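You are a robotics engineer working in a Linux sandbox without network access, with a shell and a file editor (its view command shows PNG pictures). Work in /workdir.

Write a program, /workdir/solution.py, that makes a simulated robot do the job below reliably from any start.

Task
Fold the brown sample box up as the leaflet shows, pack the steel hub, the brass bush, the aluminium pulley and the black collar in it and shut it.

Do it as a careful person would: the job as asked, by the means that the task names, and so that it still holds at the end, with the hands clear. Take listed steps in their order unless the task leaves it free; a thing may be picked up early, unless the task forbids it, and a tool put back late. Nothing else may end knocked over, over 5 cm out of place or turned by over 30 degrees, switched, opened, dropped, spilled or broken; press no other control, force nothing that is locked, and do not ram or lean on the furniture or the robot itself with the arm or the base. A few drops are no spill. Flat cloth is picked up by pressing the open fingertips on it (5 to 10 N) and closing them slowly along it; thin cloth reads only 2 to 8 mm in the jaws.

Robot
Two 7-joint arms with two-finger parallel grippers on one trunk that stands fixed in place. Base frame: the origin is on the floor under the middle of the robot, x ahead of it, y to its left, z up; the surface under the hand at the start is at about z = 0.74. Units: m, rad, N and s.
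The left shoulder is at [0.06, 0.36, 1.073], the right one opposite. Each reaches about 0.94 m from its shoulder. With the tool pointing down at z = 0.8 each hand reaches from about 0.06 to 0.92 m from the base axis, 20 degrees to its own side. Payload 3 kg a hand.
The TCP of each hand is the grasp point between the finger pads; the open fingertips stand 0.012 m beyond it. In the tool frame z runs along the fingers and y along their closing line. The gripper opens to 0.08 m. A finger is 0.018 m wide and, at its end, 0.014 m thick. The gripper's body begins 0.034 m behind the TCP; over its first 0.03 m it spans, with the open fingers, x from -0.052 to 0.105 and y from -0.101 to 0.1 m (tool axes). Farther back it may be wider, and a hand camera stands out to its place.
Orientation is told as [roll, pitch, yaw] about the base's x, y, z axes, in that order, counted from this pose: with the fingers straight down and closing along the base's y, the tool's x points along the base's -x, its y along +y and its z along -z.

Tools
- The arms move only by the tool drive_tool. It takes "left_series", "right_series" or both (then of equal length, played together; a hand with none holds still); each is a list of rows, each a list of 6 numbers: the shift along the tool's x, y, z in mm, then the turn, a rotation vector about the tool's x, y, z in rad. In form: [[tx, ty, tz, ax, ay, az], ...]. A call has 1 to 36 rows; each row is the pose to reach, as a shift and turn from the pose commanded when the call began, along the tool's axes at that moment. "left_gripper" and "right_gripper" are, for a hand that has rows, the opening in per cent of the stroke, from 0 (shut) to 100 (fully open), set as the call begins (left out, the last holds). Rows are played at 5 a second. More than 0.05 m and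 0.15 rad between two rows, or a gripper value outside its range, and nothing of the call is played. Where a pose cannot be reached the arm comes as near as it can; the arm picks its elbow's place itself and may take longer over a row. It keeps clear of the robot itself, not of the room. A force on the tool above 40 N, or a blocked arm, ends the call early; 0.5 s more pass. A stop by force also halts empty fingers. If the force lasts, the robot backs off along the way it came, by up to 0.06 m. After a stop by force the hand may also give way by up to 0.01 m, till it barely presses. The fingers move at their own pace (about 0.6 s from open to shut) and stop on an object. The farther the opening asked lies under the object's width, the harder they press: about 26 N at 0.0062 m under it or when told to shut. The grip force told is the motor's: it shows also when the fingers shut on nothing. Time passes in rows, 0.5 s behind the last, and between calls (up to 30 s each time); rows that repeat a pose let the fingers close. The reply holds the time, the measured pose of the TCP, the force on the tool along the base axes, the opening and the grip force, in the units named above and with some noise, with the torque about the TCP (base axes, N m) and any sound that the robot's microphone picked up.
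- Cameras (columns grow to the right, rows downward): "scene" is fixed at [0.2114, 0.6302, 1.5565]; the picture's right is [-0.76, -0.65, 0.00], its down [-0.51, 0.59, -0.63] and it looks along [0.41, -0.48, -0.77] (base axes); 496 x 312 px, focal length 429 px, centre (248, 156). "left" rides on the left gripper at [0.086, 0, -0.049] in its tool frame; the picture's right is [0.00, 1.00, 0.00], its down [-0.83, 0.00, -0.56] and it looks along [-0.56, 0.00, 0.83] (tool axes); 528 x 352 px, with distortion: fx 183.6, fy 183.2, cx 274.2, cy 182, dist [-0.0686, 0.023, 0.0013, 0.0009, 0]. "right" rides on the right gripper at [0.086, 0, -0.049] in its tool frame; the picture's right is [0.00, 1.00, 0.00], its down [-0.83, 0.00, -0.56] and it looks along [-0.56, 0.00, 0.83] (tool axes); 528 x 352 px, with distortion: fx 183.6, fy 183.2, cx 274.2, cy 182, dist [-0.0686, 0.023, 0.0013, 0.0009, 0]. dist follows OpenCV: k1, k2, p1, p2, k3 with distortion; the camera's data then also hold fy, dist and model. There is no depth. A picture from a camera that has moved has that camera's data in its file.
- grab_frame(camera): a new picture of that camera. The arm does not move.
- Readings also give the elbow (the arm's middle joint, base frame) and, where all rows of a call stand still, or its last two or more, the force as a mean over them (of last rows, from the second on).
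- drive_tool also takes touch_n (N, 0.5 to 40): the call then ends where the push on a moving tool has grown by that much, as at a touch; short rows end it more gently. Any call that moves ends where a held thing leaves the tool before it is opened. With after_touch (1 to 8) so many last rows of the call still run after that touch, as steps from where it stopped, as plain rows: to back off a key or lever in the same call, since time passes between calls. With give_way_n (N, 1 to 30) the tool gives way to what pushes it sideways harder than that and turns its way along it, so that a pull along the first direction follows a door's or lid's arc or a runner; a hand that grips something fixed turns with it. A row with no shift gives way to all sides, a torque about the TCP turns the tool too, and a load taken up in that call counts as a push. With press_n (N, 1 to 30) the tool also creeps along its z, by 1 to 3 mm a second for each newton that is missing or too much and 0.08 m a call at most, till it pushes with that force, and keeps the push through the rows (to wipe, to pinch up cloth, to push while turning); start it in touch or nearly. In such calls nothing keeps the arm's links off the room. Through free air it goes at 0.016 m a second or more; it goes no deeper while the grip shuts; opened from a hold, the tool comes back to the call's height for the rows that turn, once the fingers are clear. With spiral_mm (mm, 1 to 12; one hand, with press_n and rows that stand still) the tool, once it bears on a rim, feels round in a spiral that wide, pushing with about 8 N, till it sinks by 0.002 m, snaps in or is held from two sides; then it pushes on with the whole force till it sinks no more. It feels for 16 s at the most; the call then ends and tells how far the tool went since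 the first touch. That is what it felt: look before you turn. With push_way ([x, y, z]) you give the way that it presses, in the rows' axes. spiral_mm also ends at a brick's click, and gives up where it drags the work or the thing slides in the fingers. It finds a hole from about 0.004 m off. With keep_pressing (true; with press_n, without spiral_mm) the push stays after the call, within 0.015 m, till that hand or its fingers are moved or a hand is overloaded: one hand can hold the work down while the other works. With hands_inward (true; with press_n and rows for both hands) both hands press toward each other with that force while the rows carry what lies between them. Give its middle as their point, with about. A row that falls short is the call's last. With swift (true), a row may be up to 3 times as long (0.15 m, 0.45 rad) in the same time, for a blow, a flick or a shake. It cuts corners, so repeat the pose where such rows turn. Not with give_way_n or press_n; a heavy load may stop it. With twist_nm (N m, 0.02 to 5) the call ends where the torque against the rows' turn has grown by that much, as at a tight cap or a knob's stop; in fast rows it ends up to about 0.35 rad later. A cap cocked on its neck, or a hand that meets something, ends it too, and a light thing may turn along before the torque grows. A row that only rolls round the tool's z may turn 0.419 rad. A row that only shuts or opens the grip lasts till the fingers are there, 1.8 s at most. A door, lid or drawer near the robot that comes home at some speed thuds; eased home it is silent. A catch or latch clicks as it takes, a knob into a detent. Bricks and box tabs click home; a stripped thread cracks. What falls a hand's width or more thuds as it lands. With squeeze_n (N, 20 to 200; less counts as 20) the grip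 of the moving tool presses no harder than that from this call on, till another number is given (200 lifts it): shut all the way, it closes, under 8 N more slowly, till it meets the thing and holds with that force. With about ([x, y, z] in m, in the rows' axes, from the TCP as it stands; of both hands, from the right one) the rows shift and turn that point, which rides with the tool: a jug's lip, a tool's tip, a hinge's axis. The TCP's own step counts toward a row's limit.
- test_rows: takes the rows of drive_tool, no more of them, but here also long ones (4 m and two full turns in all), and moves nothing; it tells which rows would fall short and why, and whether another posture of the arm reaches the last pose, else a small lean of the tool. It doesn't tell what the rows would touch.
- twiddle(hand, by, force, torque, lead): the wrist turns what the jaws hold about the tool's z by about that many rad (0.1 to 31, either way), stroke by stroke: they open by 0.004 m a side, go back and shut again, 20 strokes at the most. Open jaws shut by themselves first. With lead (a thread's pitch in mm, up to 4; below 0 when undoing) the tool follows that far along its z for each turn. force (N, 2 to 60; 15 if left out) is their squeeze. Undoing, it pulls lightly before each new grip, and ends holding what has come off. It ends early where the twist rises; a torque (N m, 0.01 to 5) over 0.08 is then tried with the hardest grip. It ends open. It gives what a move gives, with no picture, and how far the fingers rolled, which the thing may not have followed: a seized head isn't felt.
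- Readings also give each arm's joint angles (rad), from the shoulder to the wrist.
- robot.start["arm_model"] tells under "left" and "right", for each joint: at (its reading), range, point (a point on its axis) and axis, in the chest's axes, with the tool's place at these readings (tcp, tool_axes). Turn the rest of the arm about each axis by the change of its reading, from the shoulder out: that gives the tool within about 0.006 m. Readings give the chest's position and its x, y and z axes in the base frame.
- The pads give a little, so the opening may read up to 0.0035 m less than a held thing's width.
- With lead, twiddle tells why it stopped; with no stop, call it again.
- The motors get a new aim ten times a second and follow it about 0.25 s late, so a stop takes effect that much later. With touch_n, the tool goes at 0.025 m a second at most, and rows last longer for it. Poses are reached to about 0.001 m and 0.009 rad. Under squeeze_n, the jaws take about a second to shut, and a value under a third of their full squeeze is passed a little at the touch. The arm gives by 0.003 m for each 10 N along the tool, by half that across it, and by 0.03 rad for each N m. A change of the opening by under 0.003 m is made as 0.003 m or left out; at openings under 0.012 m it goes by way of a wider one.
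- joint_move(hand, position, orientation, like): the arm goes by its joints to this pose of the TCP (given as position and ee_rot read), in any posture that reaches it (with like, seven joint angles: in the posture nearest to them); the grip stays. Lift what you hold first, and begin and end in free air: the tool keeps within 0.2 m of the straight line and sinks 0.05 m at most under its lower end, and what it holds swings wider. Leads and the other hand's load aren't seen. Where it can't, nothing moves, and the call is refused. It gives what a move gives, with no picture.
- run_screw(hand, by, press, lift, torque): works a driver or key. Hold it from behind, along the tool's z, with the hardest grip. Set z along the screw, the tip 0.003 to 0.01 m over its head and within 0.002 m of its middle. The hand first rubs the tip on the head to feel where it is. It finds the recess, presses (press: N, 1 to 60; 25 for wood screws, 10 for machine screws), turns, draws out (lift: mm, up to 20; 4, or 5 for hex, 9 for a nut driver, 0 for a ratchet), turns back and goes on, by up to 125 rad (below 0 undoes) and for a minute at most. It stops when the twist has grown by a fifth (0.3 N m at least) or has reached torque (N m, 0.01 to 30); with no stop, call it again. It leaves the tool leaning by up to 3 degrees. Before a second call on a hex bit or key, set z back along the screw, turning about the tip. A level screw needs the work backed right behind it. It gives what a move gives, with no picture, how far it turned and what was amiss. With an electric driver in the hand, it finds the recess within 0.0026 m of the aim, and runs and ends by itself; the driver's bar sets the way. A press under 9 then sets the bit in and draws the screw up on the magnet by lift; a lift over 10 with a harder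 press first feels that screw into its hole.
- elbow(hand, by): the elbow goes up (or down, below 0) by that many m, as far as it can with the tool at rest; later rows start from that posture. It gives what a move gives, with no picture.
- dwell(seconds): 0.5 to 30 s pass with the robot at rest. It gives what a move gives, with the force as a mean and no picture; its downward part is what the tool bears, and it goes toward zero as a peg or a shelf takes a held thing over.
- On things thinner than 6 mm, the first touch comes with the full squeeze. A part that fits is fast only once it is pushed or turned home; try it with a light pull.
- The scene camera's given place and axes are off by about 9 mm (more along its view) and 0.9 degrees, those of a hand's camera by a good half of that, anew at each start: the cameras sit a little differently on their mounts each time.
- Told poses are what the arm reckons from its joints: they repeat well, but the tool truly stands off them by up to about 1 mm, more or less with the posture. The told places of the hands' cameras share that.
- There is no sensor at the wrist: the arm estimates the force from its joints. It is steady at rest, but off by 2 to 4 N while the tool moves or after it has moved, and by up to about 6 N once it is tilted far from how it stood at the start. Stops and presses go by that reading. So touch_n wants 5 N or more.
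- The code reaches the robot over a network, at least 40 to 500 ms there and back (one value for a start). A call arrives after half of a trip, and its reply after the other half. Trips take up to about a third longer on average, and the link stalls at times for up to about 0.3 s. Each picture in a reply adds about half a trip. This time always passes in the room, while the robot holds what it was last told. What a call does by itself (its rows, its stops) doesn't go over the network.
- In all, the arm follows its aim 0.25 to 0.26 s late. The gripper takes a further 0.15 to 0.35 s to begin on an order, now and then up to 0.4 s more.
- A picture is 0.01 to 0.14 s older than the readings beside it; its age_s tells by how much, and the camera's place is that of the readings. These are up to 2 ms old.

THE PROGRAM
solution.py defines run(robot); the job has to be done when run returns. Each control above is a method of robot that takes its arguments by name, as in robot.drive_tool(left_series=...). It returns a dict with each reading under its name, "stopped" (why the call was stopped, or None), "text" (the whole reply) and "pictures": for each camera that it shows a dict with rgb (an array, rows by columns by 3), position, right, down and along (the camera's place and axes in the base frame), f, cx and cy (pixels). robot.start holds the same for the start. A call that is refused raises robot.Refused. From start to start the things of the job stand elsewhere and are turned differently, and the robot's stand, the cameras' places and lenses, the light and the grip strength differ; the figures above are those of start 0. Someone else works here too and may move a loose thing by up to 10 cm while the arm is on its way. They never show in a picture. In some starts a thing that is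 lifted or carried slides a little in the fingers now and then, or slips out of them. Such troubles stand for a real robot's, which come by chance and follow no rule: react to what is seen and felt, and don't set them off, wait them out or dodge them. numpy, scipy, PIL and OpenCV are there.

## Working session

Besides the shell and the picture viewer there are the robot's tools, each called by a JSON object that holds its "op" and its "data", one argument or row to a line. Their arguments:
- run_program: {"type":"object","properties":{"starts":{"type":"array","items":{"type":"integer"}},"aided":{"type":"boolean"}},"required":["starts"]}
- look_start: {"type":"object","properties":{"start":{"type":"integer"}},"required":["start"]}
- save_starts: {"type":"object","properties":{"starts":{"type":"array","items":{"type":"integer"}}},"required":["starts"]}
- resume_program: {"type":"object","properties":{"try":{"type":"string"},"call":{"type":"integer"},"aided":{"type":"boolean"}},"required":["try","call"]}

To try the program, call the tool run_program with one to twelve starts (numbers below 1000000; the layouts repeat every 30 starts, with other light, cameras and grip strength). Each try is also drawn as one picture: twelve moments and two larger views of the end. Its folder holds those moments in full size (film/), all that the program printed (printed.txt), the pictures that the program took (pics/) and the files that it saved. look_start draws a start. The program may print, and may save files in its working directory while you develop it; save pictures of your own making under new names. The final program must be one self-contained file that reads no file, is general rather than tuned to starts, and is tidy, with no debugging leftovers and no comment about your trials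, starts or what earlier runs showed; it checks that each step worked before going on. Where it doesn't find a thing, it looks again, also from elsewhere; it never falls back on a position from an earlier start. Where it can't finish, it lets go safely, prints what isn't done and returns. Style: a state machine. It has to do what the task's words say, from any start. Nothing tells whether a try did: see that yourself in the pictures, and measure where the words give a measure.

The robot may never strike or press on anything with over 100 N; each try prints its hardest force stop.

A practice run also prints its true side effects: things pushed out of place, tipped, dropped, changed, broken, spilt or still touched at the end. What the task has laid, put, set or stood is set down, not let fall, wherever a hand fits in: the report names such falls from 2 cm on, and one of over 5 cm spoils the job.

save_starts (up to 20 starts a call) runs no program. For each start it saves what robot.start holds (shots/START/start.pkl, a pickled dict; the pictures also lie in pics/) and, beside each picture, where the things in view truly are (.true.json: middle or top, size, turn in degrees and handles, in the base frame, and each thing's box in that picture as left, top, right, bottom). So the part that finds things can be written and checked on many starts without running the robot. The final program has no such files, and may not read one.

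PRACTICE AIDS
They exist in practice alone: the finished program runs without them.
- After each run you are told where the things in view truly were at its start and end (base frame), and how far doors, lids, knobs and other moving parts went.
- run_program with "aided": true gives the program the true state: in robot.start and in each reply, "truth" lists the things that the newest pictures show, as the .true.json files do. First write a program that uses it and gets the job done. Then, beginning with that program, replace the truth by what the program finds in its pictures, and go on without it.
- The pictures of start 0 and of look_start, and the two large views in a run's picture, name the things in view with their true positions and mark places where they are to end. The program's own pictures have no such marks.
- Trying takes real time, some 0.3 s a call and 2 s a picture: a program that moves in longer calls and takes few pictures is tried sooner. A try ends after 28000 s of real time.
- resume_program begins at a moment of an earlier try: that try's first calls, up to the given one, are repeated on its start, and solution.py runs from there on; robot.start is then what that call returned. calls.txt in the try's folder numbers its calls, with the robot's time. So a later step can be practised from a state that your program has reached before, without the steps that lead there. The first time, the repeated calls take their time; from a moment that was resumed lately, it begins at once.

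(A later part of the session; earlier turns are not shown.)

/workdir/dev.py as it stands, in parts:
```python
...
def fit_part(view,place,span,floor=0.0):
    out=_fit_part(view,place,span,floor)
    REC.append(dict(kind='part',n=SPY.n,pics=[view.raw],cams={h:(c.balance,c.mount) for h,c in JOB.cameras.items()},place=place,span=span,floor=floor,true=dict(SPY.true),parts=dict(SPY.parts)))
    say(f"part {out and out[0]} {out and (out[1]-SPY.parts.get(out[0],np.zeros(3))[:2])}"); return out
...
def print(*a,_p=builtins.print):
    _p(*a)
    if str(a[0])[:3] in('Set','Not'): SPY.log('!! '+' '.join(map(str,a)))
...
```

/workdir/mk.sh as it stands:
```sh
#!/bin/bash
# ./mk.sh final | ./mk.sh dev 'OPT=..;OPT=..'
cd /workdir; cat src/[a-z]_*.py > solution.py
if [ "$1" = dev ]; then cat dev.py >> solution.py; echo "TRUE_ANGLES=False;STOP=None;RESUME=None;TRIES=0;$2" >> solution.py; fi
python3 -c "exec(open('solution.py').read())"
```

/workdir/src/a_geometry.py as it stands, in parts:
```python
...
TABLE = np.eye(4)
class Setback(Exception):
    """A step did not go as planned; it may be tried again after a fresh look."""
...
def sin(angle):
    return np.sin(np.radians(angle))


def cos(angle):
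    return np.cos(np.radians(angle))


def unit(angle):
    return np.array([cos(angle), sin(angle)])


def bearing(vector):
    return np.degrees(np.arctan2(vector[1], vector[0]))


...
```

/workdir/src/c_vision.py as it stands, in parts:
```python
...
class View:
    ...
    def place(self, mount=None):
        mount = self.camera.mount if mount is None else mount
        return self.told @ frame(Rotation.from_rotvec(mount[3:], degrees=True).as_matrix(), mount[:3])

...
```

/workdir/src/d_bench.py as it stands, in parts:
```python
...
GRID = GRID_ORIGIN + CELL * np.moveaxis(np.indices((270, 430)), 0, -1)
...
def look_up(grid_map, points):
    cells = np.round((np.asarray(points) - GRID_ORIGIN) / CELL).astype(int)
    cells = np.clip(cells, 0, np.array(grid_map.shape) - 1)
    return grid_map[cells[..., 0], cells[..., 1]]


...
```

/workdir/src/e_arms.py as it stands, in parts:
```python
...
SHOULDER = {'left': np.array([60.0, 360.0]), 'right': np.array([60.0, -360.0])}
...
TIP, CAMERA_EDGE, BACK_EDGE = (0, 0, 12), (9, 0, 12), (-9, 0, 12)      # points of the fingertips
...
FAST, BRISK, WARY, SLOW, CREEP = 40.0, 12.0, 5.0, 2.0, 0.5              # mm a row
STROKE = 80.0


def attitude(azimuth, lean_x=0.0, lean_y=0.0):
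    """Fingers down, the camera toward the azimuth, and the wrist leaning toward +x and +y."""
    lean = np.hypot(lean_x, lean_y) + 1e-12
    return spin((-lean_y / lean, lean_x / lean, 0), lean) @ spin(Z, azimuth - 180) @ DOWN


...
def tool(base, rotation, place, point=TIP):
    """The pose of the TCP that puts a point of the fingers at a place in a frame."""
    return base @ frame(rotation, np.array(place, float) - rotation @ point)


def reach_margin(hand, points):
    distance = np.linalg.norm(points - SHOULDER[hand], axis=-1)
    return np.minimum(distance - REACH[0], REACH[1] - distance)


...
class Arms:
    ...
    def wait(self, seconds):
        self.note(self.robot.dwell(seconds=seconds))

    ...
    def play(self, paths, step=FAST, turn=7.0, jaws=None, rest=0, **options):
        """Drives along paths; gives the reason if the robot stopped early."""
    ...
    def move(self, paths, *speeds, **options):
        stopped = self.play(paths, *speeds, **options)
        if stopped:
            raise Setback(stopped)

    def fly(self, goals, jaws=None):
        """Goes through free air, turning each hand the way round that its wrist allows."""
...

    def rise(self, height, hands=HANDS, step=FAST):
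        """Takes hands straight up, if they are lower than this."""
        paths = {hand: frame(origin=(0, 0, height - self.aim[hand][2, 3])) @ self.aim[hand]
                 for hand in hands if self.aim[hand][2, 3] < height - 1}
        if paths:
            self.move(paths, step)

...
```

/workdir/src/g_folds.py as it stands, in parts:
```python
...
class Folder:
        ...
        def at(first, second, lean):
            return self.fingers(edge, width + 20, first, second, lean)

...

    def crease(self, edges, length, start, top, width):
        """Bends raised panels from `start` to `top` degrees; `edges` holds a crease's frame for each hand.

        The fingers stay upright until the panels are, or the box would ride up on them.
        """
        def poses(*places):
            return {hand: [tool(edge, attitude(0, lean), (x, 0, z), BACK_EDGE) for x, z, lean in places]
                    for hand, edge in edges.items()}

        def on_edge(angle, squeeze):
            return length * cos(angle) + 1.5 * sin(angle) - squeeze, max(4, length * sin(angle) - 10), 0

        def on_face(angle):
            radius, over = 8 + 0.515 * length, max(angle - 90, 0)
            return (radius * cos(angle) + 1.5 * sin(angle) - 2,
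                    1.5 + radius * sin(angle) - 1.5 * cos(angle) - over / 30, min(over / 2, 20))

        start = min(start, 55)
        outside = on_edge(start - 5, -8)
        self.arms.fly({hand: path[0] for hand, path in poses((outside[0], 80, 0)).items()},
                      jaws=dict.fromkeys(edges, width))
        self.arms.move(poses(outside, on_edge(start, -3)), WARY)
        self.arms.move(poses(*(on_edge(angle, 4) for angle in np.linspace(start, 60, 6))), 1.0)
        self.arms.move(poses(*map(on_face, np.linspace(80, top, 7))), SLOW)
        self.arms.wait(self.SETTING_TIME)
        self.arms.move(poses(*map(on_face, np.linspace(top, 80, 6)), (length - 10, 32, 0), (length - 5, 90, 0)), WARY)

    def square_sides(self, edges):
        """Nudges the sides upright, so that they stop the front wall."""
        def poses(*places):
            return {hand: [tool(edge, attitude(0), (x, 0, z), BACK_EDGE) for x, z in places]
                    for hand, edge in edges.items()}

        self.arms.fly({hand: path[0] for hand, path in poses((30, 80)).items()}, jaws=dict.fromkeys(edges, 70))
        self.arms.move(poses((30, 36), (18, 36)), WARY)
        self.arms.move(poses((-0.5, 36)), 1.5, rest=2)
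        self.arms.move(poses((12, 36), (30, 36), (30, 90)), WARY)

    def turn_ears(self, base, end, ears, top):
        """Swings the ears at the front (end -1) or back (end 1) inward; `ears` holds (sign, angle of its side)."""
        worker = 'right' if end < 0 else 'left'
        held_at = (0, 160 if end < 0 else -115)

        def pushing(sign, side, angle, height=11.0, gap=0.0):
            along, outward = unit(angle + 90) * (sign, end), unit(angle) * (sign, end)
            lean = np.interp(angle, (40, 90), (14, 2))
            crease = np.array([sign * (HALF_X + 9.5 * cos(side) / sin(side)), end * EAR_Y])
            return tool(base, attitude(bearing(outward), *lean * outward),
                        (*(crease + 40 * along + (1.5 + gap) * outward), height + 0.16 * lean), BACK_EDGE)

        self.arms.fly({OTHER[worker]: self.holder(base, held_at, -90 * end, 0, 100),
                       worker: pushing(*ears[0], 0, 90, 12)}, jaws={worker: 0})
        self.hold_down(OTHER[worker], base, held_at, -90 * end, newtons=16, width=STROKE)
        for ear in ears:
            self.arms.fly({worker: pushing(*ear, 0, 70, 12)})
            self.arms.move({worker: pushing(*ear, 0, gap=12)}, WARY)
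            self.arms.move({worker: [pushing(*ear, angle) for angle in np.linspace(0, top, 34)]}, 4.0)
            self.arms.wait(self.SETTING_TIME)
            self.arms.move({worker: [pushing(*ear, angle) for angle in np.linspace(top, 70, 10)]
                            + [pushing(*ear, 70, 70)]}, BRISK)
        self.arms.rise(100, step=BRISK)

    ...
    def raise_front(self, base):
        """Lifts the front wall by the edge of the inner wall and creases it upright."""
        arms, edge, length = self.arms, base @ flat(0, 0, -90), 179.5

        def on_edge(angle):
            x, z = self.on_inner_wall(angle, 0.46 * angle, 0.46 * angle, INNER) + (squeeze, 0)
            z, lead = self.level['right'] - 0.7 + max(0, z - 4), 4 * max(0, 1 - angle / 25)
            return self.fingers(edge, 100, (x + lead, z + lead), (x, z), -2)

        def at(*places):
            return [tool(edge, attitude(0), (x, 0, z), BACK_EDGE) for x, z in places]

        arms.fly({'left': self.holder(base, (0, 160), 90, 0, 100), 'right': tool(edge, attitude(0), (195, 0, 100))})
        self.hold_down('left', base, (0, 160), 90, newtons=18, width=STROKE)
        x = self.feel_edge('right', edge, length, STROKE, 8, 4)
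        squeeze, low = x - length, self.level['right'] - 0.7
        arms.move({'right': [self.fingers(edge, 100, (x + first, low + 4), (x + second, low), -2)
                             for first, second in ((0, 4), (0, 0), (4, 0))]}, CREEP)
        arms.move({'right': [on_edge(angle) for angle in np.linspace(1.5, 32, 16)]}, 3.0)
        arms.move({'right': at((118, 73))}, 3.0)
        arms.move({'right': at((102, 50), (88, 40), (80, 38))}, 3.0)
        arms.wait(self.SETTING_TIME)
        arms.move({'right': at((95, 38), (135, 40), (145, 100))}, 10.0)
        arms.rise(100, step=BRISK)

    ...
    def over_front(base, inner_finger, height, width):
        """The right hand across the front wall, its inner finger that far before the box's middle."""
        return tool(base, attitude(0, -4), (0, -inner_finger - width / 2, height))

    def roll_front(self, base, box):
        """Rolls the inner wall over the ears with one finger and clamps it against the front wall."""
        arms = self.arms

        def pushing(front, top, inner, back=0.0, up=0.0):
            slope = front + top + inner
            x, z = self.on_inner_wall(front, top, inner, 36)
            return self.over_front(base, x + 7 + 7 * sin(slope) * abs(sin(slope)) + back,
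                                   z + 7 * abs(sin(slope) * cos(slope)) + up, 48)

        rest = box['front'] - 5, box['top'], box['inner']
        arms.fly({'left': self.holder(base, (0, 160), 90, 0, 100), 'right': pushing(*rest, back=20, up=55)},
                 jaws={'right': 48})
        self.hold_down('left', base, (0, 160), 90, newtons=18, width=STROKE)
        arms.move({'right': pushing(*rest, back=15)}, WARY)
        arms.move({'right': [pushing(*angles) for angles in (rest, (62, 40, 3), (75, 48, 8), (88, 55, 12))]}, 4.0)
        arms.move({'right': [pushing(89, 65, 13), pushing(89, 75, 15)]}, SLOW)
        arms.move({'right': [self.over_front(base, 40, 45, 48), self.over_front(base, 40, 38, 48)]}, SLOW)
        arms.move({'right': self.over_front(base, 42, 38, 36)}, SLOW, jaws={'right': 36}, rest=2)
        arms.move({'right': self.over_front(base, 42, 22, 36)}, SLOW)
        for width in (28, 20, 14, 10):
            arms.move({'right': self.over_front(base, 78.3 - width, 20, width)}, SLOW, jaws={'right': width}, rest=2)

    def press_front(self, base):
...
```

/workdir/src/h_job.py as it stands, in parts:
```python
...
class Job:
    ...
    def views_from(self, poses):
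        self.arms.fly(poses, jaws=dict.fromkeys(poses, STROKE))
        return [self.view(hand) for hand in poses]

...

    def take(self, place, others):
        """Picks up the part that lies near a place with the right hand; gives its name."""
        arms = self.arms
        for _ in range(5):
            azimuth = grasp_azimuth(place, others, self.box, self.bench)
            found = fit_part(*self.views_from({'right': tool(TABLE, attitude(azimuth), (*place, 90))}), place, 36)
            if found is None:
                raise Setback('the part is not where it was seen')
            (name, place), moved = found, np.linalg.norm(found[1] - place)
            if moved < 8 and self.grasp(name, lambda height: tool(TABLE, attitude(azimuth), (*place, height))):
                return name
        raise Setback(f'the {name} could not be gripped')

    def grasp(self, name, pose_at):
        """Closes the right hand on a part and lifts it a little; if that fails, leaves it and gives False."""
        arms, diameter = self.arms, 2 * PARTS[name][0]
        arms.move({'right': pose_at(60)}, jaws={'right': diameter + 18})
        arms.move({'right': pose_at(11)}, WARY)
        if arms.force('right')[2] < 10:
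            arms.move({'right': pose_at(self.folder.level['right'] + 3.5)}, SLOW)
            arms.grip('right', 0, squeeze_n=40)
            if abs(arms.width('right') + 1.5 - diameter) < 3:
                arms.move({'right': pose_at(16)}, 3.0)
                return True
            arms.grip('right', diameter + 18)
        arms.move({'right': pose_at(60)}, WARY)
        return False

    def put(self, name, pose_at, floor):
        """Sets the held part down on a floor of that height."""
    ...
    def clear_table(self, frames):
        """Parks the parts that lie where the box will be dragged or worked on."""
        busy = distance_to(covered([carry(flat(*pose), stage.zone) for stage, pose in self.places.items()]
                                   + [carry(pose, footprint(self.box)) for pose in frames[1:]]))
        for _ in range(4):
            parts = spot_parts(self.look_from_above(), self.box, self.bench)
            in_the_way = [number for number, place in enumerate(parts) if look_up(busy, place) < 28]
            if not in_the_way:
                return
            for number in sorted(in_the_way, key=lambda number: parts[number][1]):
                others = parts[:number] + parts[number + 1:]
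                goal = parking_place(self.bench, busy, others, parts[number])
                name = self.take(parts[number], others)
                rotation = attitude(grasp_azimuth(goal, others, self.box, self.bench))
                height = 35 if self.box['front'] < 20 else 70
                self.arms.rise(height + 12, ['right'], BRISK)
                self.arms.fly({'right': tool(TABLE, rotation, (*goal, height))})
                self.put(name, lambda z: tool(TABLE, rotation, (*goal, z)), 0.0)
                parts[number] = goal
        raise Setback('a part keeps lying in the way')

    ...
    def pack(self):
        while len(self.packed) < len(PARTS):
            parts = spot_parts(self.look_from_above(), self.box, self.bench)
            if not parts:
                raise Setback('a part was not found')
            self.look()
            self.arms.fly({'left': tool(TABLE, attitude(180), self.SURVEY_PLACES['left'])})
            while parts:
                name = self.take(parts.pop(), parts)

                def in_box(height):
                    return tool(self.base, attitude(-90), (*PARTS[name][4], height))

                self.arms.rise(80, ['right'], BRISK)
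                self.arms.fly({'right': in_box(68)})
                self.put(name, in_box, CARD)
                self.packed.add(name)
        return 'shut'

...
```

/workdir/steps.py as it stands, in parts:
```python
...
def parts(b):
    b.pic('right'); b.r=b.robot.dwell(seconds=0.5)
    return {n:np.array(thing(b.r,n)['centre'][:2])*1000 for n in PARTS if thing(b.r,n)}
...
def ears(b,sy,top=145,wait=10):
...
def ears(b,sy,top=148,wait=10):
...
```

```bash
cd /workdir && awk '/== fold_front/ && !d {d=1} d' runs/088_start4/trace.txt | grep -v -E "press:|views_from|untwist" | cut -c1-200 | head -80
```

```text
# [238] == fold_front Ls80 Rs83 Lf85 Rf83 Lb84 Rb84
240 t629 raise_elbow:650/<lambda>:1552 el-77j-0.2,0.3 |  left hand out of reach, approached as far as the arm can: row 1
# [247] look err(0.1,0.2,-0.0) fit0.85 F-0+1 Top0-3 In-0-1
248 t643 square_sides:954/fly:632 L(-126.1,0.2,80.0)F(-1,1,1)w70 R(126.1,-0.3,80.0)F(-2,-1,-1)w69 er-63j0.2,0.4 |  
249 t647 fold_front:1407/square_sides:955 L(-113.7,0.7,36.2)F(-1,-1,0)w70 R(113.7,0.3,36.9)F(0,-2,-0)w69 |  
250 t650 fold_front:1407/square_sides:956 L(-95.6,0.2,36.1)F(-4,2,-0)w70 R(95.6,0.7,36.5)F(1,0,-0)w69 | Ls92 Rs92 
251 t655 fold_front:1407/square_sides:957 L(-125.8,0.4,89.9)F(0,0,1)w70 R(126.1,0.3,90.1)F(1,-0,-1)w69 | Ls87 Rs87 
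252 t659 raise_front:1002/fly:632 L(0.1,160.2,99.9)F(-0,2,1)w70 R(-0.2,-195.2,100.5)F(0,0,-0)w69 |  
253 t661 hold_down:850/fly:632 L(-0.5,160.4,30.2)F(-2,1,1)w80 |  
258 t672 feel_edge:874/fly:632 R(0.7,-195.7,30.7)F(1,-1,0)w80 |  
259 t674 raise_front:1004/feel_edge:875 R(0.2,-195.4,4.0)F(1,-2,0)w80 |  
260 t677 raise_front:1004/feel_edge:876 R(0.8,-195.1,0.7)F(-1,-4,5)w79 |  
261 t679 feel_edge:878/slide:869 R(0.2,-195.4,1.4)F(0,-2,2)w80 |  
262 t683 feel_edge:881/slide:869 R(0.9,-191.1,1.5)F(1,-5,-1)w80 |  
263 t684 feel_edge:881/slide:869 R(0.0,-190.4,1.5)F(1,-7,-0)w80 |  
264 t688 fold_front:1408/raise_front:1006 R(-0.2,-190.2,2.7)F(-2,-8,1)w79 | F1 
265 t695 fold_front:1408/raise_front:1008 R(0.3,-155.1,69.7)F(-0,-4,0)w79 | F28 Top22 In13 
266 t698 fold_front:1408/raise_front:1009 R(-0.3,-129.1,73.3)F(0,-3,2)w79 | F27 Top51 In11 B2 
267 t702 fold_front:1408/raise_front:1010 R(-1.0,-128.4,55.1)F(-1,-1,-0)w80 | F49 Top28 In2 B1  STOP stopped in row 17 (right hand): the force on the tool passed its limit at 44 N (the readings are fr
!! Setback while folding the front wall up: stopped in row 17 (right hand): the force on the tool passed its limit at 44 N (the readings are from after the stop); the commanded pose is now the measure
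268 t704 run:1179/withdraw:1191 L(-0.4,132.4,3.4)F(-0,1,2)w80 |  
269 t705 run:1179/withdraw:1191 R(-0.8,-128.6,55.6)F(-1,-2,0)w80 |  
270 t708 run:1179/withdraw:1194 L(-1.2,110.2,72.6)F(-2,1,1)w80 | Ls86 F36 Top26 B-0 
271 t710 run:1179/withdraw:1194 R(-0.7,-151.9,126.1)F(1,-1,-0)w80 | F32 Top24 In1 
272 t712 run:1179/withdraw:1195 L(-32.1,171.8,133.3)F(-2,2,0)w80 R(29.7,-215.4,185.5)F(-2,1,1)w80 |  
# [272] == fold_front Ls86 Rs87 Lf85 Rf83 Lb83 Rb84 F32 Top24
# [276] look err(0.6,1.4,0.1) fit0.73 F32-0 Top24-27 In1+30
# [279] look err(1.3,0.2,-0.3) fit0.96 
# [279] spots 1 4 2 1
280 t727 drag:1323/fly:632 L(0.6,287.4,110.2)F(-2,1,0)w80 | Rs85 
281 t729 lay:1341/drag:1324 L(0.2,287.2,55.3)F(-2,-0,2)w80 |  
286 t744 lay:1341/drag:1326 L(-0.4,287.2,3.6)F(0,8,15)w80 |  
287 t747 drag:1327/rise:678 L(-1.6,285.9,47.9)F(-3,2,0)w80 |  
# [291] look err(0.9,-0.2,-0.2) fit0.98 
# [294] look err(0.5,1.4,-0.1) fit0.91 F31+1 Top24-21 In1+21
# [294] == lock_front Ls86 Rs85 Lf85 Rf83 Lb83 Rb84 F31 Top24
# [297] look err(0.5,1.5,-0.0) fit0.91 F31+0 Top24-15 In1+15
298 t767 roll_front:1031/fly:632 L(0.6,161.6,99.6)F(-0,1,-0)w80 R(0.5,-201.9,113.7)F(-1,-1,1)w48 |  
299 t768 hold_down:850/fly:632 L(0.9,161.7,29.4)F(1,2,1)w80 |  
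304 t779 lock_front:1415/roll_front:1034 R(0.3,-198.0,58.9)F(-1,-1,-2)w48 |  
305 t787 lock_front:1415/roll_front:1035 R(-0.7,-73.7,73.8)F(0,-4,0)w47 | Lf100 Rf98 F91 Top58 In10 B3 
306 t790 lock_front:1415/roll_front:1036 R(-0.9,-66.2,56.2)F(-1,-6,4)w47 | Top62 In24 B-0 
307 t793 lock_front:1415/roll_front:1037 R(-1.0,-62.8,41.2)F(-1,-2,6)w47 | Lf95 Rf95 In51 
308 t795 lock_front:1415/roll_front:1038 R(-0.6,-59.5,40.9)F(-1,-2,3)w36 | Top65 In50 
309 t797 lock_front:1415/roll_front:1039 R(-0.5,-59.2,25.7)F(-1,-4,7)w36 | Ls87 Lf93 Rf93 Top67 In68 
310 t799 lock_front:1415/roll_front:1041 R(-1.2,-65.4,23.5)F(-1,-0,0)w29 | Lf89 Rf89 F88 Top68 In80  STOP stopped in row 4 (right hand): the held thing left the tool; the commanded pose is now the mea
!! Setback while locking the inner wall: stopped in row 4 (right hand): the held thing left the tool; the commanded pose is now the measured one
311 t801 run:1179/withdraw:1191 L(1.0,163.0,3.6)F(-3,3,2)w80 | In82 
312 t803 run:1179/withdraw:1191 R(-1.0,-65.8,23.0)F(2,-1,1)w40 | Top66 In77 
313 t806 run:1179/withdraw:1194 L(1.2,164.5,73.1)F(-2,-0,1)w80 | Rs88 F86 Top65 In76 
314 t808 run:1179/withdraw:1194 R(-0.5,-53.3,93.0)F(-1,-1,-0)w40 | F83 Top57 In70 B3 Lid3 
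315 t810 run:1179/withdraw:1195 L(-48.9,306.8,133.4)F(-2,1,-1)w80 R(-0.3,-48.6,152.1)F(1,-2,-0)w40 | Lf89 Rf89 F80 Top54 In67 
# [315] == lock_front Ls88 Rs88 Lf89 Rf89 Lb83 Rb83 F80 Top54 In67 B3 Lid3
# [319] look err(1.5,1.2,0.2) fit0.64 F52-30 Top38-2 In44+13
# [322] look err(0.1,0.3,0.9) fit0.80 
# [322] spots 1 4 2 1
323 t828 drag:1323/fly:632 L(-2.6,286.7,109.9)F(-0,0,1)w80 | B0 Lid-0 
324 t830 lay:1341/drag:1324 L(-2.8,286.2,54.9)F(1,1,-1)w80 |  
329 t847 lay:1341/drag:1326 L(-5.5,287.4,3.5)F(3,-2,15)w80 | Rs87 
330 t850 drag:1327/rise:678 L(-6.7,288.3,48.5)F(-0,2,1)w80 |  
# [334] look err(0.4,0.2,0.9) fit0.82 
# [337] look err(0.5,1.6,-0.0) fit0.87 F51-2 Top38-5 In44+10
338 t868 roll_front:1031/fly:632 L(1.0,161.8,100.4)F(-1,1,0)w80 R(1.5,-143.2,130.2)F(1,-1,0)w48 |  
339 t869 hold_down:850/fly:632 L(0.8,161.8,29.8)F(-2,0,1)w80 |  
344 t882 lock_front:1415/roll_front:1034 R(0.4,-138.3,76.1)F(1,-2,-0)w48 |  
345 t887 lock_front:1415/roll_front:1035 R(1.0,-71.4,72.2)F(2,-2,0)w48 |  
346 t890 lock_front:1415/roll_front:1036 R(1.0,-65.1,54.1)F(-1,-1,4)w48 | Rf84 F45 Top50 In59 
347 t893 lock_front:1415/roll_front:1037 R(0.8,-62.1,47.5)F(-2,-6,24)w49 | Lf87 Rf88 F44 Top63 In60 
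348 t895 lock_front:1415/roll_front:1038 R(1.2,-65.8,47.8)F(-2,-18,27)w38 | Lf103 Rf103 F46 Top66 In57 
349 t896 lock_front:1415/roll_front:1039 R(1.0,-66.0,49.2)F(-0,-2,5)w36 | Lf90 Rf89 F48 Top60 In61  STOP stopped in row 3 (right hand): the force on the tool passed its limit at 42 N (the readings are
!! Setback while locking the inner wall: stopped in row 3 (right hand): the force on the tool passed its limit at 42 N (the readings are from after the stop); the commanded pose is now the measured on
350 t898 run:1179/withdraw:1191 L(0.7,159.4,3.5)F(-1,2,4)w80 | Lf89 Rf88 F46 
351 t900 run:1179/withdraw:1191 R(0.6,-66.1,50.2)F(1,-2,2)w51 | Lf85 Rf83 F41 Top53 
352 t903 run:1179/withdraw:1194 L(0.4,158.7,72.7)F(-1,1,0)w80 | In63 
353 t906 run:1179/withdraw:1194 R(-2.8,-67.4,116.6)F(1,-1,0)w51 | F46 Top38 In44 
354 t908 run:1179/withdraw:1195 L(-30.2,218.0,132.4)F(-1,-0,0)w80 R(28.0,-131.3,176.1)F(-1,-2,0)w51 |  
!! Not done: locking the inner wall, folding the wings, folding the flap, folding the back wall up, packing the parts, shutting the lid
# [354] end Ls87 Rs87 Lf85 Rf84 Lb83 Rb83 F46 Top38 In44 clicks0 [276.  -97.4  10. ] [ 196.3 -107.1   10. ] [ 148.8 -222.4   10. ] [ -36.8 -323.3    8. ]
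```

```bash
cd /workdir && tail -n 32 runs/088_start10/trace.txt | cut -c1-270 | grep -v withdraw | awk '!s[substr($0,10,60)]++' | head -14; grep -B6 "not where" runs/088_start4/trace.txt | cut -c1-160; cat src/f_plan.py
```

```text
57 t85 clear_table:1313/put:1290 R(-243.6,432.0,14.9)F(0,0,-0)w40 |  
   black collar -> [ 718. -215.    9.]
58 t89 clear_table:1313/put:1291 R(-243.8,431.9,3.8)F(1,0,1)w40 |  
59 t91 put:1292/grip:671 R(-243.8,432.0,3.0)F(-0,-1,1)w45 |  
60 t92 clear_table:1313/put:1293 R(-243.2,432.6,27.7)F(2,0,0)w45 |  
61 t93 put:1294/rise:678 R(-243.4,432.1,97.4)F(1,-1,-1)w45 |  
62 t95 views_from:1208/fly:632 R(-260.7,244.8,89.9)F(0,-1,1)w80 |  as far as the arm can: row 6 (row 6: the arm is stretched; short by 0.039 m and 0.052 rad) [-0.1 -0.7  0.3  2.3  0.2  1.5  0.1] [ 0.4  1.3  0.   0.5 -0.   1.3 -0.6]
63 t96 views_from:1208/fly:632 R(-259.8,243.7,91.2)F(1,0,-0)w80 |   as far as the arm can: row 1 (row 1: the arm is stretched; short by 0.039 m and 0.07 rad) [-0.1 -0.7  0.3  2.3  0.2  1.5  0.1] [ 0.4  1.4  0.   0.4 -0.   1.4 -0.6]
64 t97 views_from:1208/fly:632 R(-259.9,243.1,90.5)F(1,0,1)w80 |  as far as the arm can: row 1 (row 1: the arm is stretched; short by 0.037 m and 0.052 rad) [-0.1 -0.7  0.3  2.3  0.2  1.5  0.1] [ 0.4  1.4  0.   0.5 -0.   1.3 -0.6]
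65 t98 views_from:1208/fly:632 R(-259.3,242.7,91.7)F(0,-1,1)w80 |  as far as the arm can: row 1 (row 1: the arm is stretched; short by 0.038 m and 0.052 rad) [-0.1 -0.7  0.3  2.3  0.2  1.5  0.1] [ 0.4  1.4  0.   0.4 -0.   1.3 -0.6]
!! Setback while laying the blank ready: the right hand could not get to its place
# [69] == lay_blank  [[612.0, 48.0], [556.0, -144.0]]
70 t107 views_from_above:1213/fly:632 L(222.1,112.3,450.2)F(-0,0,0)w80 el-70j-0.1,0.3 R(43.1,535.3,448.1)F(1,-0,1)w80 |  
# [72] look err(-0.6,0.2,0.4) fit0.91 
51 t95 take:1268/grasp:1278 R(136.1,-218.0,3.6)F(1,0,0)w50 |  
52 t98 grasp:1279/grip:671 R(136.0,-217.9,3.8)F(1,1,0)w0 |  
53 t101 grasp:1283/grip:671 R(136.0,-217.9,3.8)F(1,1,-0)w50 |  
54 t104 take:1268/grasp:1284 R(134.8,-218.1,59.9)F(-1,0,0)w50 |  
55 t105 views_from:1208/fly:632 R(135.1,-217.8,90.2)F(1,-1,-1)w79 |  
# [56] part None None
!! Setback while laying the blank ready: the part is not where it was seen
# ---------------------------------------------------------------- where to work

class Stage:
    """A way for the box to lie while it is worked on. All points are in the box frame."""

    def __init__(self, yaw, centre, on_table, in_air, wrists, zone):
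        self.yaw = yaw
        self.centre = np.array(centre, float)    # the point that should lie midway between the arms
        self.on_table = np.array(on_table)       # these need table under them
        self.in_air = np.array(in_air)           # these must keep clear of what stands on the table
        self.wrists = wrists                     # these must be within reach
        self.zone = np.array(zone, float)        # no part may lie within these

    def best_place(self, bench):
        """The pose of the box (x, y, yaw) that leaves the widest margins."""
        origins = GRID[::2, ::2].reshape(-1, 2)
        turn = flat(0, 0, self.yaw)

        def placed(points):
            return origins[:, None] + carry(turn, points)

        margins = [bench.margin(placed(self.on_table)), bench.room(placed(self.in_air))]
        margins += [reach_margin(hand, placed(points)) + 15 for hand, points in self.wrists.items()]
        offset = np.abs(placed([self.centre])[:, 0] - (520, 45)) @ (0.04, 0.15)
        return (*origins[(np.minimum(np.hstack(margins).min(axis=1), 22) - offset).argmax()], self.yaw)


TRAY_STAGE = Stage(
    yaw=-25, centre=(0, 0),
    on_table=[(-150, 15), (-150, -45), (55, -195), (-55, -195)],
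    in_air=[(240, 15), (215, 113), (135, 262), (80, 310)],
    wrists={'left': [(150, 113), (-150, 113), (-145, 0)], 'right': [(145, 15), (150, -113), (0, -185)]},
    zone=[(165, 60), (135, -135), (60, -205), (-60, -205), (-135, -135), (-165, 60), (-122, 250), (-66, 307),
          (66, 307), (122, 250)])
LID_STAGE = Stage(
    yaw=-35, centre=(0, 196),
    on_table=[(-70, -70), (70, -70), (-137, 177), (0, 322)],
    in_air=[(222, 207), (150, 307), (100, 400)],
    wrists={'left': [(-130, 207), (0, 455), (0, 60)], 'right': [(130, 207), (0, -139), (40, 160)]},
    zone=[(95, -95), (-95, -95), (-155, 170), (-155, 250), (-60, 335), (60, 335), (155, 250), (155, 170)])

MIDDLE = np.array([0.0, 62.0])                   # of the flat blank

# Where two fingertips can press on the card to drag it: (point, bearing of the line between them,
# creases that must be flat).
DRAG_SPOTS = [
    ((0, 287), 0, ('back', 'lid', 'flap')),
    ((104, 147), 90, ('right side', 'right wing')),
    ((-104, 147), 90, ('left side', 'left wing')),
    ((0, -100), 0, ('left side', 'right side', 'front')),
    ((0, 205), 0, ('back', 'lid')),
]


def footprint(box):
    """Points of the box's rims as seen from above, in the box frame."""
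    return edge_points(panel_frames({**box, 'x': 0, 'y': 0, 'yaw': 0}), slice(None, None, 3))[:, :2]


def route(box, goal, bench):
    """Frames that lead the box to a pose in small steps, giving way to what stands on the table."""
    outline = footprint(box)
    turn = (goal[2] - box['yaw'] + 270) % 360 - 270
    start, end = carry(box_frame(box), MIDDLE), carry(flat(*goal), MIDDLE)
    count = 1 + int(max(abs(turn) / 6, np.linalg.norm(end - start) / 25))
    frames = [box_frame(box)]
    for share in np.arange(1, count) / count:
        pose = flat(*(start + share * (end - start)), box['yaw'] + share * turn) @ flat(*-MIDDLE)
        while bench.room(carry(pose, outline)).min() < 25 and bench.margin(carry(pose, MIDDLE)) > 90:
            pose = flat(-4, 0) @ pose
        frames.append(pose)
    return frames + [flat(*goal)]


def choose_drag(box, frames, bench):
    """The hold that takes the box farthest along a route: (hand, point, azimuth in the box frame, frames)."""
    best, best_count = None, 1
    for hand in HANDS:
        for point, line, creases in DRAG_SPOTS:
            if max(abs(box[name]) for name in creases) > 8:
                continue
            for azimuth in (line + 90, line - 90):
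                count = 0
                for pose in frames:
                    place = pose @ flat(*point, azimuth)
                    if (bench.margin(carry(place, [(0, 47), (0, -47)])).min() < 20
                            or bench.room(carry(place, HAND_OUTLINE)).min() < 10
                            or reach_margin(hand, place[:2, 3]) < 15
                            or turn_margin(hand, bearing(place[:, 0])) < 35
                            or apart(frames[0], pose)[1] > 65):
                        break
                    count += 1
                if count > best_count:
                    best, best_count = (hand, point, azimuth, frames[:count]), count
    if best is None:
        raise Setback('there is no hold on the box to drag it by')
    return best


def parking_place(bench, busy, others, start):
    """A free place for a part; `busy` maps the distance from where the box will be worked on."""
    margins = [bench.margins - 35, bench.rooms - 70, busy - 32, reach_margin('right', GRID) + 10]
    margins += [(np.linalg.norm(GRID - other, axis=-1) - 62) for other in others]
    slack = np.min(margins, axis=0)
    far_side = np.maximum(GRID[..., 1], 0)
    score = np.minimum(slack, 14) - 0.01 * np.linalg.norm(GRID - start, axis=-1) - 0.03 * far_side
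    return GRID[np.unravel_index(score.argmax(), score.shape)]


def grasp_azimuth(place, others, box, bench):
    """The azimuth at which the right hand has most room to take or leave a part."""
    rims = edge_points(panel_frames(box))
    walls = rims[rims[:, 2] > 30, :2]

    def room(azimuth):
        hand = flat(*place, azimuth)
        body, fingers = carry(hand, HAND_OUTLINE), carry(hand, [(0, y) for y in (-47, -32, 32, 47)])
        gaps = [bench.room(body).min(), turn_margin('right', azimuth) - 35]
        gaps += [np.linalg.norm(fingers - other, axis=1).min() - 34 for other in others]
        gaps.append(np.linalg.norm(fingers[:, None] - rims[:, :2], axis=-1).min() + 5)
        if len(walls):
            gaps.append(np.linalg.norm(body[:, None] - walls, axis=-1).min() - 25)
        return min(*gaps, 20) - 0.02 * abs(azimuth - 240)

    return max(range(120, 420, 10), key=room)
```

```bash
cd /workdir && python3 - <<'E'
import json,glob,numpy as np
for s in range(30):
    P={}
    for f in glob.glob(f'shots/{s}/pics/*.true.json'):
        d=json.load(open(f)); d=d if isinstance(d,list) else d.get('things',d)
        for t in d:
            if any(k in t['name'] for k in('hub','bush','pulley','collar')): P[t['name']]=np.array(t.get('centre',t.get('middle')))[:2]*1000
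    D=sorted(round(float(np.linalg.norm(p-(60,-360)))) for p in P.values())
    print(s,D[0],D[-1],end=' | ')
E
cat src/d_bench.py | sed -n '60,125p'; sed -n '50,112p' src/b_box.py
```

```text
0 464 701 | 1 452 686 | 2 400 693 | 3 352 675 | 4 368 660 | 5 591 736 | 6 548 817 | 7 419 675 | 8 433 758 | 9 406 676 | 10 571 838 | 11 493 718 | 12 527 765 | 13 437 567 | 14 532 835 | 15 435 729 | 16 647 867 | 17 463 703 | 18 493 693 | 19 548 666 | 20 613 723 | 21 419 646 | 22 435 660 | 23 478 751 | 24 417 766 | 25 422 622 | 26 418 691 | 27 457 659 | 28 387 602 | 29 507 801 |         rear = (GRID[..., 0] > GRID[top][:, 0].min() + 250) & top.any(axis=0)
        card = distance_to(covered([edge_points(panel_frames(box))[:, :2]])) < 12
        standing = cv2.morphologyEx((rear & ~blue & ~card).astype(np.uint8), cv2.MORPH_OPEN, disc(14)) > 0
        self.margins = distance_to(~top) - distance_to(top)
        self.rooms = distance_to(standing) - distance_to(~standing)

    def margin(self, points):
        """How far points lie within the table's edge."""
        return look_up(self.margins, points)

    def room(self, points):
        """How far points lie from what stands on the table."""
        return look_up(self.rooms, points)


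def spot_parts(views, box, bench):
    """Rough places of the small things that lie on the table."""
    strange, weight = np.zeros((2, *GRID.shape[:2]), np.float32)
    for view in views:
        tint, shade, shown = top_view(view, box, 12.0)
        shown &= (bench.margins > 8) & (bench.rooms > 25)
        plain = (shown & (tint < TABLE_TINT)).astype(np.float32)
        usual_tint, usual_shade = (cv2.GaussianBlur(image * plain, (0, 0), 12) /
                                   (cv2.GaussianBlur(plain, (0, 0), 12) + 1e-6) for image in (tint, shade))
        unusual = np.clip((tint - usual_tint) / 0.12 + np.abs(shade - usual_shade) / 0.9, -0.3, 1)
        share = shown / (100 + np.linalg.norm(GRID - view.told[:2, 3], axis=-1)) ** 4
        strange += share * unusual
        weight += share
    strange = cv2.GaussianBlur(strange / (weight + 1e-20), (0, 0), 2.5)
    places = []
    while len(places) < len(PARTS) and strange.max() > 0.45:
        places.append(GRID[np.unravel_index(strange.argmax(), strange.shape)])
        strange[np.linalg.norm(GRID - places[-1], axis=-1) < 38] = 0
    return places


def ring_step(view, image, centres, radius, height):
    """The change of an image outward across a level circle round each centre."""
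    circle = unit(np.arange(0, 360, 20)).T
    levels = []
    for size in (radius - 2, radius + 2):
        points = centres[:, None] + size * circle
        levels.append(sample(image, view.project(np.dstack([points, np.full(points.shape[:2], height)]))))
    return levels[1] - levels[0]


def fit_part(view, place, span, floor=0.0):
    """The part that lies near a place, known by its dark bore and its rim: (name, centre), or None."""
    found = []
    for name, (radius, rim, bore, height, _) in PARTS.items():
        centre = np.array(place, float)
        for reach, step in ((span, 2.0), (2.0, 0.4)):
            offsets = np.arange(-reach, reach + 0.1, step)
            centres = centre + np.stack(np.meshgrid(offsets, offsets), axis=-1).reshape(-1, 2)
            dark = np.tanh(ring_step(view, view.shade, centres, bore, floor + height)).mean(axis=1)
            edge = np.tanh(np.abs(ring_step(view, view.shade, centres, radius, floor + rim))
                           + 4 * np.abs(ring_step(view, view.tint, centres, radius, floor + rim))).mean(axis=1)
            scores = np.maximum(dark, 0) * edge
            centre = centres[scores.argmax()]
        found.append((scores.max(), name, centre))
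    score, name, centre = max(found, key=lambda entry: entry[0])
    return (name, centre) if score > 0.08 else None


    """A box is a dict of its pose and of the angle of each crease, 0 when flat."""
    return dict(zip(POSE, (x, y, yaw)), **dict.fromkeys(CREASES, 0.0))


def box_frame(box):
    return flat(box['x'], box['y'], box['yaw'])


def panel_frames(box):
    """For each panel the frame that takes its flat outline to where it is now."""
    frames = {'base': box_frame(box)}
    for name in CREASES:
        parent, crease, across, _ = PANELS[name]
        frames[name] = frames[parent] @ pivot(np.array([*crease, CARD / 2]),
                                              (sin(across), -cos(across), 0), box[name])
    return np.array(list(frames.values()))


def edge_samples(spacing=7.0):
    """Points along the upper and lower rims of all panels: (panel number, point, direction)."""
    samples = []
    for number, (*_, outline) in enumerate(PANELS.values()):
        for start, end in zip(np.array(outline), np.roll(outline, -1, axis=0)):
            length = np.linalg.norm(end - start)
            count = max(1, int(length / spacing))
            samples += [(number, (*(start + (k + 0.5) / count * (end - start)), z), (*(end - start) / length, 0))
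                        for k in range(count) for z in (0, CARD)]
    return map(np.array, zip(*samples))


def half_spaces(outline):
    """A panel as rows (normal, offset): inside it, normal . point + offset <= 0."""
    corners = np.array(outline)
    normals = (np.roll(corners, -1, axis=0) - corners)[:, ::-1] * (1, -1)
    rows = [(*normal, 0, -normal @ corner) for normal, corner in zip(normals, corners)]
    return np.array(rows + [(0, 0, -1, 0), (0, 0, 1, -CARD)])


EDGE_PANEL, EDGE_POINT, EDGE_WAY = edge_samples()
SOLIDS = [half_spaces(outline) for *_, outline in PANELS.values()]
CORNERS = [np.array([(x, y, z) for x, y in outline for z in (0, CARD)]) for *_, outline in PANELS.values()]


def edge_points(frames, chosen=slice(None)):
    own = frames[EDGE_PANEL[chosen]]
    return np.einsum('nij,nj->ni', own[:, :3, :3], EDGE_POINT[chosen]) + own[:, :3, 3]


def first_hit(frames, eye, points):
    """How far behind each point the ray from the eye through it first meets card (inf: never)."""
    reach = np.linalg.norm(points - eye, axis=1)
    ways = (points - eye) / reach[:, None]
    nearest = np.full(len(points), np.inf)
    for matrix, solid in zip(frames, SOLIDS):
        planes = solid @ np.linalg.inv(matrix)
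        rate = ways @ planes[:, :3].T + 1e-12
        crossing = -(planes[:, :3] @ eye + planes[:, 3]) / rate
        enter = np.where(rate < 0, crossing, 0).max(axis=1)
        leave = np.where(rate > 0, crossing, np.inf).min(axis=1)
        nearest = np.where(enter < leave, np.minimum(nearest, enter), nearest)
    return nearest - reach
```

```bash
cd /workdir && python3 - <<'E'
def sub(p,*pairs):
    s=open(p).read()
    for a,b in pairs:
        assert s.count(a)==1,(p,s.count(a),a)
        s=s.replace(a,b)
    open(p,'w').write(s)
open('ed.py','w').write('''def sub(p,*pairs):
    s=open(p).read()
    for a,b in pairs:
        assert s.count(a)==1,(p,s.count(a),a)
        s=s.replace(a,b)
    open(p,'w').write(s)
def swap(p,start,end,new):
    s=open(p).read(); assert s.count(start)==1,(start,s.count(start)); i=s.index(start); j=s.index(end,i+1) if end else len(s)
    open(p,'w').write(s[:i]+new+s[j:])
''')
from ed import *
g='src/g_folds.py'
swap(g,'    def crease(','    def square_sides','''    def crease(self, edges, length, start, top, width):
        """Bends raised panels from `start` to `top` degrees; `edges` holds a crease's frame for each hand.

        The fingers stay upright until the panels are, or the box would ride up on them. Of two
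        panels, one is bent at a time, while the other hand backs the box at the foot of its own.
        """
        def poses(hands, *places):
            return {hand: [tool(edges[hand], attitude(0, lean), (x, 0, z), BACK_EDGE) for x, z, lean in places]
                    for hand in hands}

        def on_edge(angle, squeeze):
            return length * cos(angle) + 1.5 * sin(angle) - squeeze, max(4, length * sin(angle) - 10), 0

        def on_face(angle):
            radius, over = 8 + 0.515 * length, max(angle - 90, 0)
            return (radius * cos(angle) + 1.5 * sin(angle) - 2,
                    1.5 + radius * sin(angle) - 1.5 * cos(angle) - over / 30, min(over / 2, 20))

        arms, start = self.arms, min(start, 55)
        outside = on_edge(start - 5, -8)
        arms.fly({hand: path[0] for hand, path in poses(edges, (outside[0], 80, 0)).items()},
                 jaws=dict.fromkeys(edges, width))
        arms.move(poses(edges, outside, on_edge(start, -3)), WARY)
        arms.move(poses(edges, *(on_edge(angle, 4) for angle in np.linspace(start, 60, 6))), 1.0)
        arms.move(poses(edges, on_face(80), on_face(90)), SLOW)
        for hand in edges:
            arms.move({**poses(edges, (-1, 12, 0)), **poses([hand], on_face(90))}, SLOW)
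            arms.move(poses([hand], *map(on_face, np.linspace(90, top, 7)[1:])), SLOW)
            arms.wait(self.SETTING_TIME)
            arms.move(poses([hand], *map(on_face, np.linspace(top, 90, 5)[1:])), WARY)
        arms.move(poses(edges, (length - 10, 32, 0), (length - 5, 90, 0)), WARY)

''')
sub(g,("worker: pushing(*ears[0], 0, 90, 12)}","worker: pushing(*ears[0], 0, 90, 30)}"),
("""pushing(*ear, 0, 70, 12)})
            self.arms.move({worker: pushing(*ear, 0, gap=12)}, WARY)""","""pushing(*ear, 0, 70, 30)})
            self.arms.move({worker: [pushing(*ear, 0, gap=30), pushing(*ear, 0, gap=8)]}, WARY)"""),
('''and creases it upright."""
        arms, edge''','''and gives its creases a first bend."""
        arms, edge'''),
("""        arms.move({'right': at((118, 73))}, 3.0)
        arms.move({'right': at((102, 50), (88, 40), (80, 38))}, 3.0)
        arms.wait(self.SETTING_TIME)
        arms.move({'right': at((95, 38), (135, 40), (145, 100))}, 10.0)
""","""        for x in (118, 95):
            arms.move({'right': at((x, 73))}, 3.0)
            arms.wait(self.SETTING_TIME / 2)
        arms.move({'right': at((150, 73), (160, 100))}, 10.0)
"""),
("""        arms.move({'right': self.over_front(base, 42, 38, 36)}, SLOW, jaws={'right': 36}, rest=2)
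""","""        arms.squeeze('right', self.over_front(base, 42, 38, 36), 36)
"""),
("""            arms.move({'right': self.over_front(base, 78.3 - width, 20, width)}, SLOW, jaws={'right': width}, rest=2)
""","""            arms.squeeze('right', self.over_front(base, 78.3 - width, 20, width), width)
"""))
e='src/e_arms.py'
sub(e,("""    def rise(self""",'''    def squeeze(self, hand, goal, width):
        """Moves while the jaws close on card that gives way, which the robot may take for a lost load."""
        for _ in range(3):
            stopped = self.play({hand: goal}, SLOW, jaws={hand: width}, rest=2)
            if not stopped:
                return
            if LOST not in stopped:
                break
        raise Setback(stopped)

    def rise(self'''),("STROKE = 80.0\n","STROKE = 80.0\nLOST = 'the held thing left the tool'\n"))
f='src/f_plan.py'
sub(f,("reach_margin('right', GRID) + 10]","reach_margin('right', GRID)]"),
('''def grasp_azimuth(place, others, box, bench):
    """The azimuth at which the right hand has most room to take or leave a part."""
''','''def grasp_lean(place):
    """How far the right wrist has to lean back toward its shoulder to reach a place."""
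    distance = np.linalg.norm(place - SHOULDER['right'])
    return min(0.28 * (distance - 765), 33) if distance > 785 else 0.0


def grasp_attitude(place, lean, others, box, bench):
    """The attitude in which the right hand has most room to take or leave a part."""
'''),
("""    return max(range(120, 420, 10), key=room)
""",'''    outward = 360 + bearing(place - SHOULDER['right'])
    azimuth = max(outward + np.arange(-20, 21, 10) if lean else range(120, 420, 10), key=room)
    return attitude(azimuth, *-lean * unit(azimuth))


def round_part(base, rotation, place):
    """For each height of the fingers' lowest edge, the pose with the jaws round an upright part."""
    return lambda height: tool(base, rotation, (*place, height + np.abs(rotation[2]) @ CAMERA_EDGE), (0, 0, 0))
'''))
h='src/h_job.py'
swap(h,'    def take(','    def grasp(','''    def take(self, place, others):
        """Picks up the part that lies near a place with the right hand; gives its name and the hand's lean."""
        for _ in range(5):
            lean = grasp_lean(place)
            rotation = grasp_attitude(place, lean, others, self.box, self.bench)
            found = fit_part(*self.views_from({'right': round_part(TABLE, rotation, place)(90)}), place, 36)
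            if found is None:
                raise Setback('the part is not where it was seen')
            (name, place), moved = found, np.linalg.norm(found[1] - place)
            if moved < 8 and self.grasp(name, round_part(TABLE, rotation, place)):
                return name, lean
        raise Setback(f'the {name} could not be gripped')

''')
sub(h,("enumerate(parts) if look_up(busy, place) < 28]","enumerate(parts)\n                          if look_up(busy, place) < 28 or grasp_lean(place)]"),
("""                name = self.take(parts[number], others)
                rotation = attitude(grasp_azimuth(goal, others, self.box, self.bench))
""","""                name, lean = self.take(parts[number], others)
                at_goal = round_part(TABLE, grasp_attitude(goal, lean, others, self.box, self.bench), goal)
"""),
("""tool(TABLE, rotation, (*goal, height))})
                self.put(name, lambda z: tool(TABLE, rotation, (*goal, z)), 0.0)""","""at_goal(height)})
                self.put(name, at_goal, 0.0)"""),
("name = self.take(parts.pop(), parts)","name, _ = self.take(parts.pop(), parts)"))
E
grep -n "^PARTS" -A8 src/*.py; ./mk.sh dev 'TRUE_ANGLES=True;TRIES=2'
```

```text
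src/d_bench.py:8:PARTS = {
src/d_bench.py-9-    'steel hub': (24, 7, 5.5, 20, (-30, -28)),
src/d_bench.py-10-    'aluminium pulley': (24, 20, 4, 20, (30, 24)),
src/d_bench.py-11-    'black collar': (20, 17, 10, 17, (36, -30)),
src/d_bench.py-12-    'brass bush': (16, 21, 9, 21, (-36, 24)),
src/d_bench.py-13-}
src/d_bench.py-14-
src/d_bench.py-15-
src/d_bench.py-16-def disc(radius):
```

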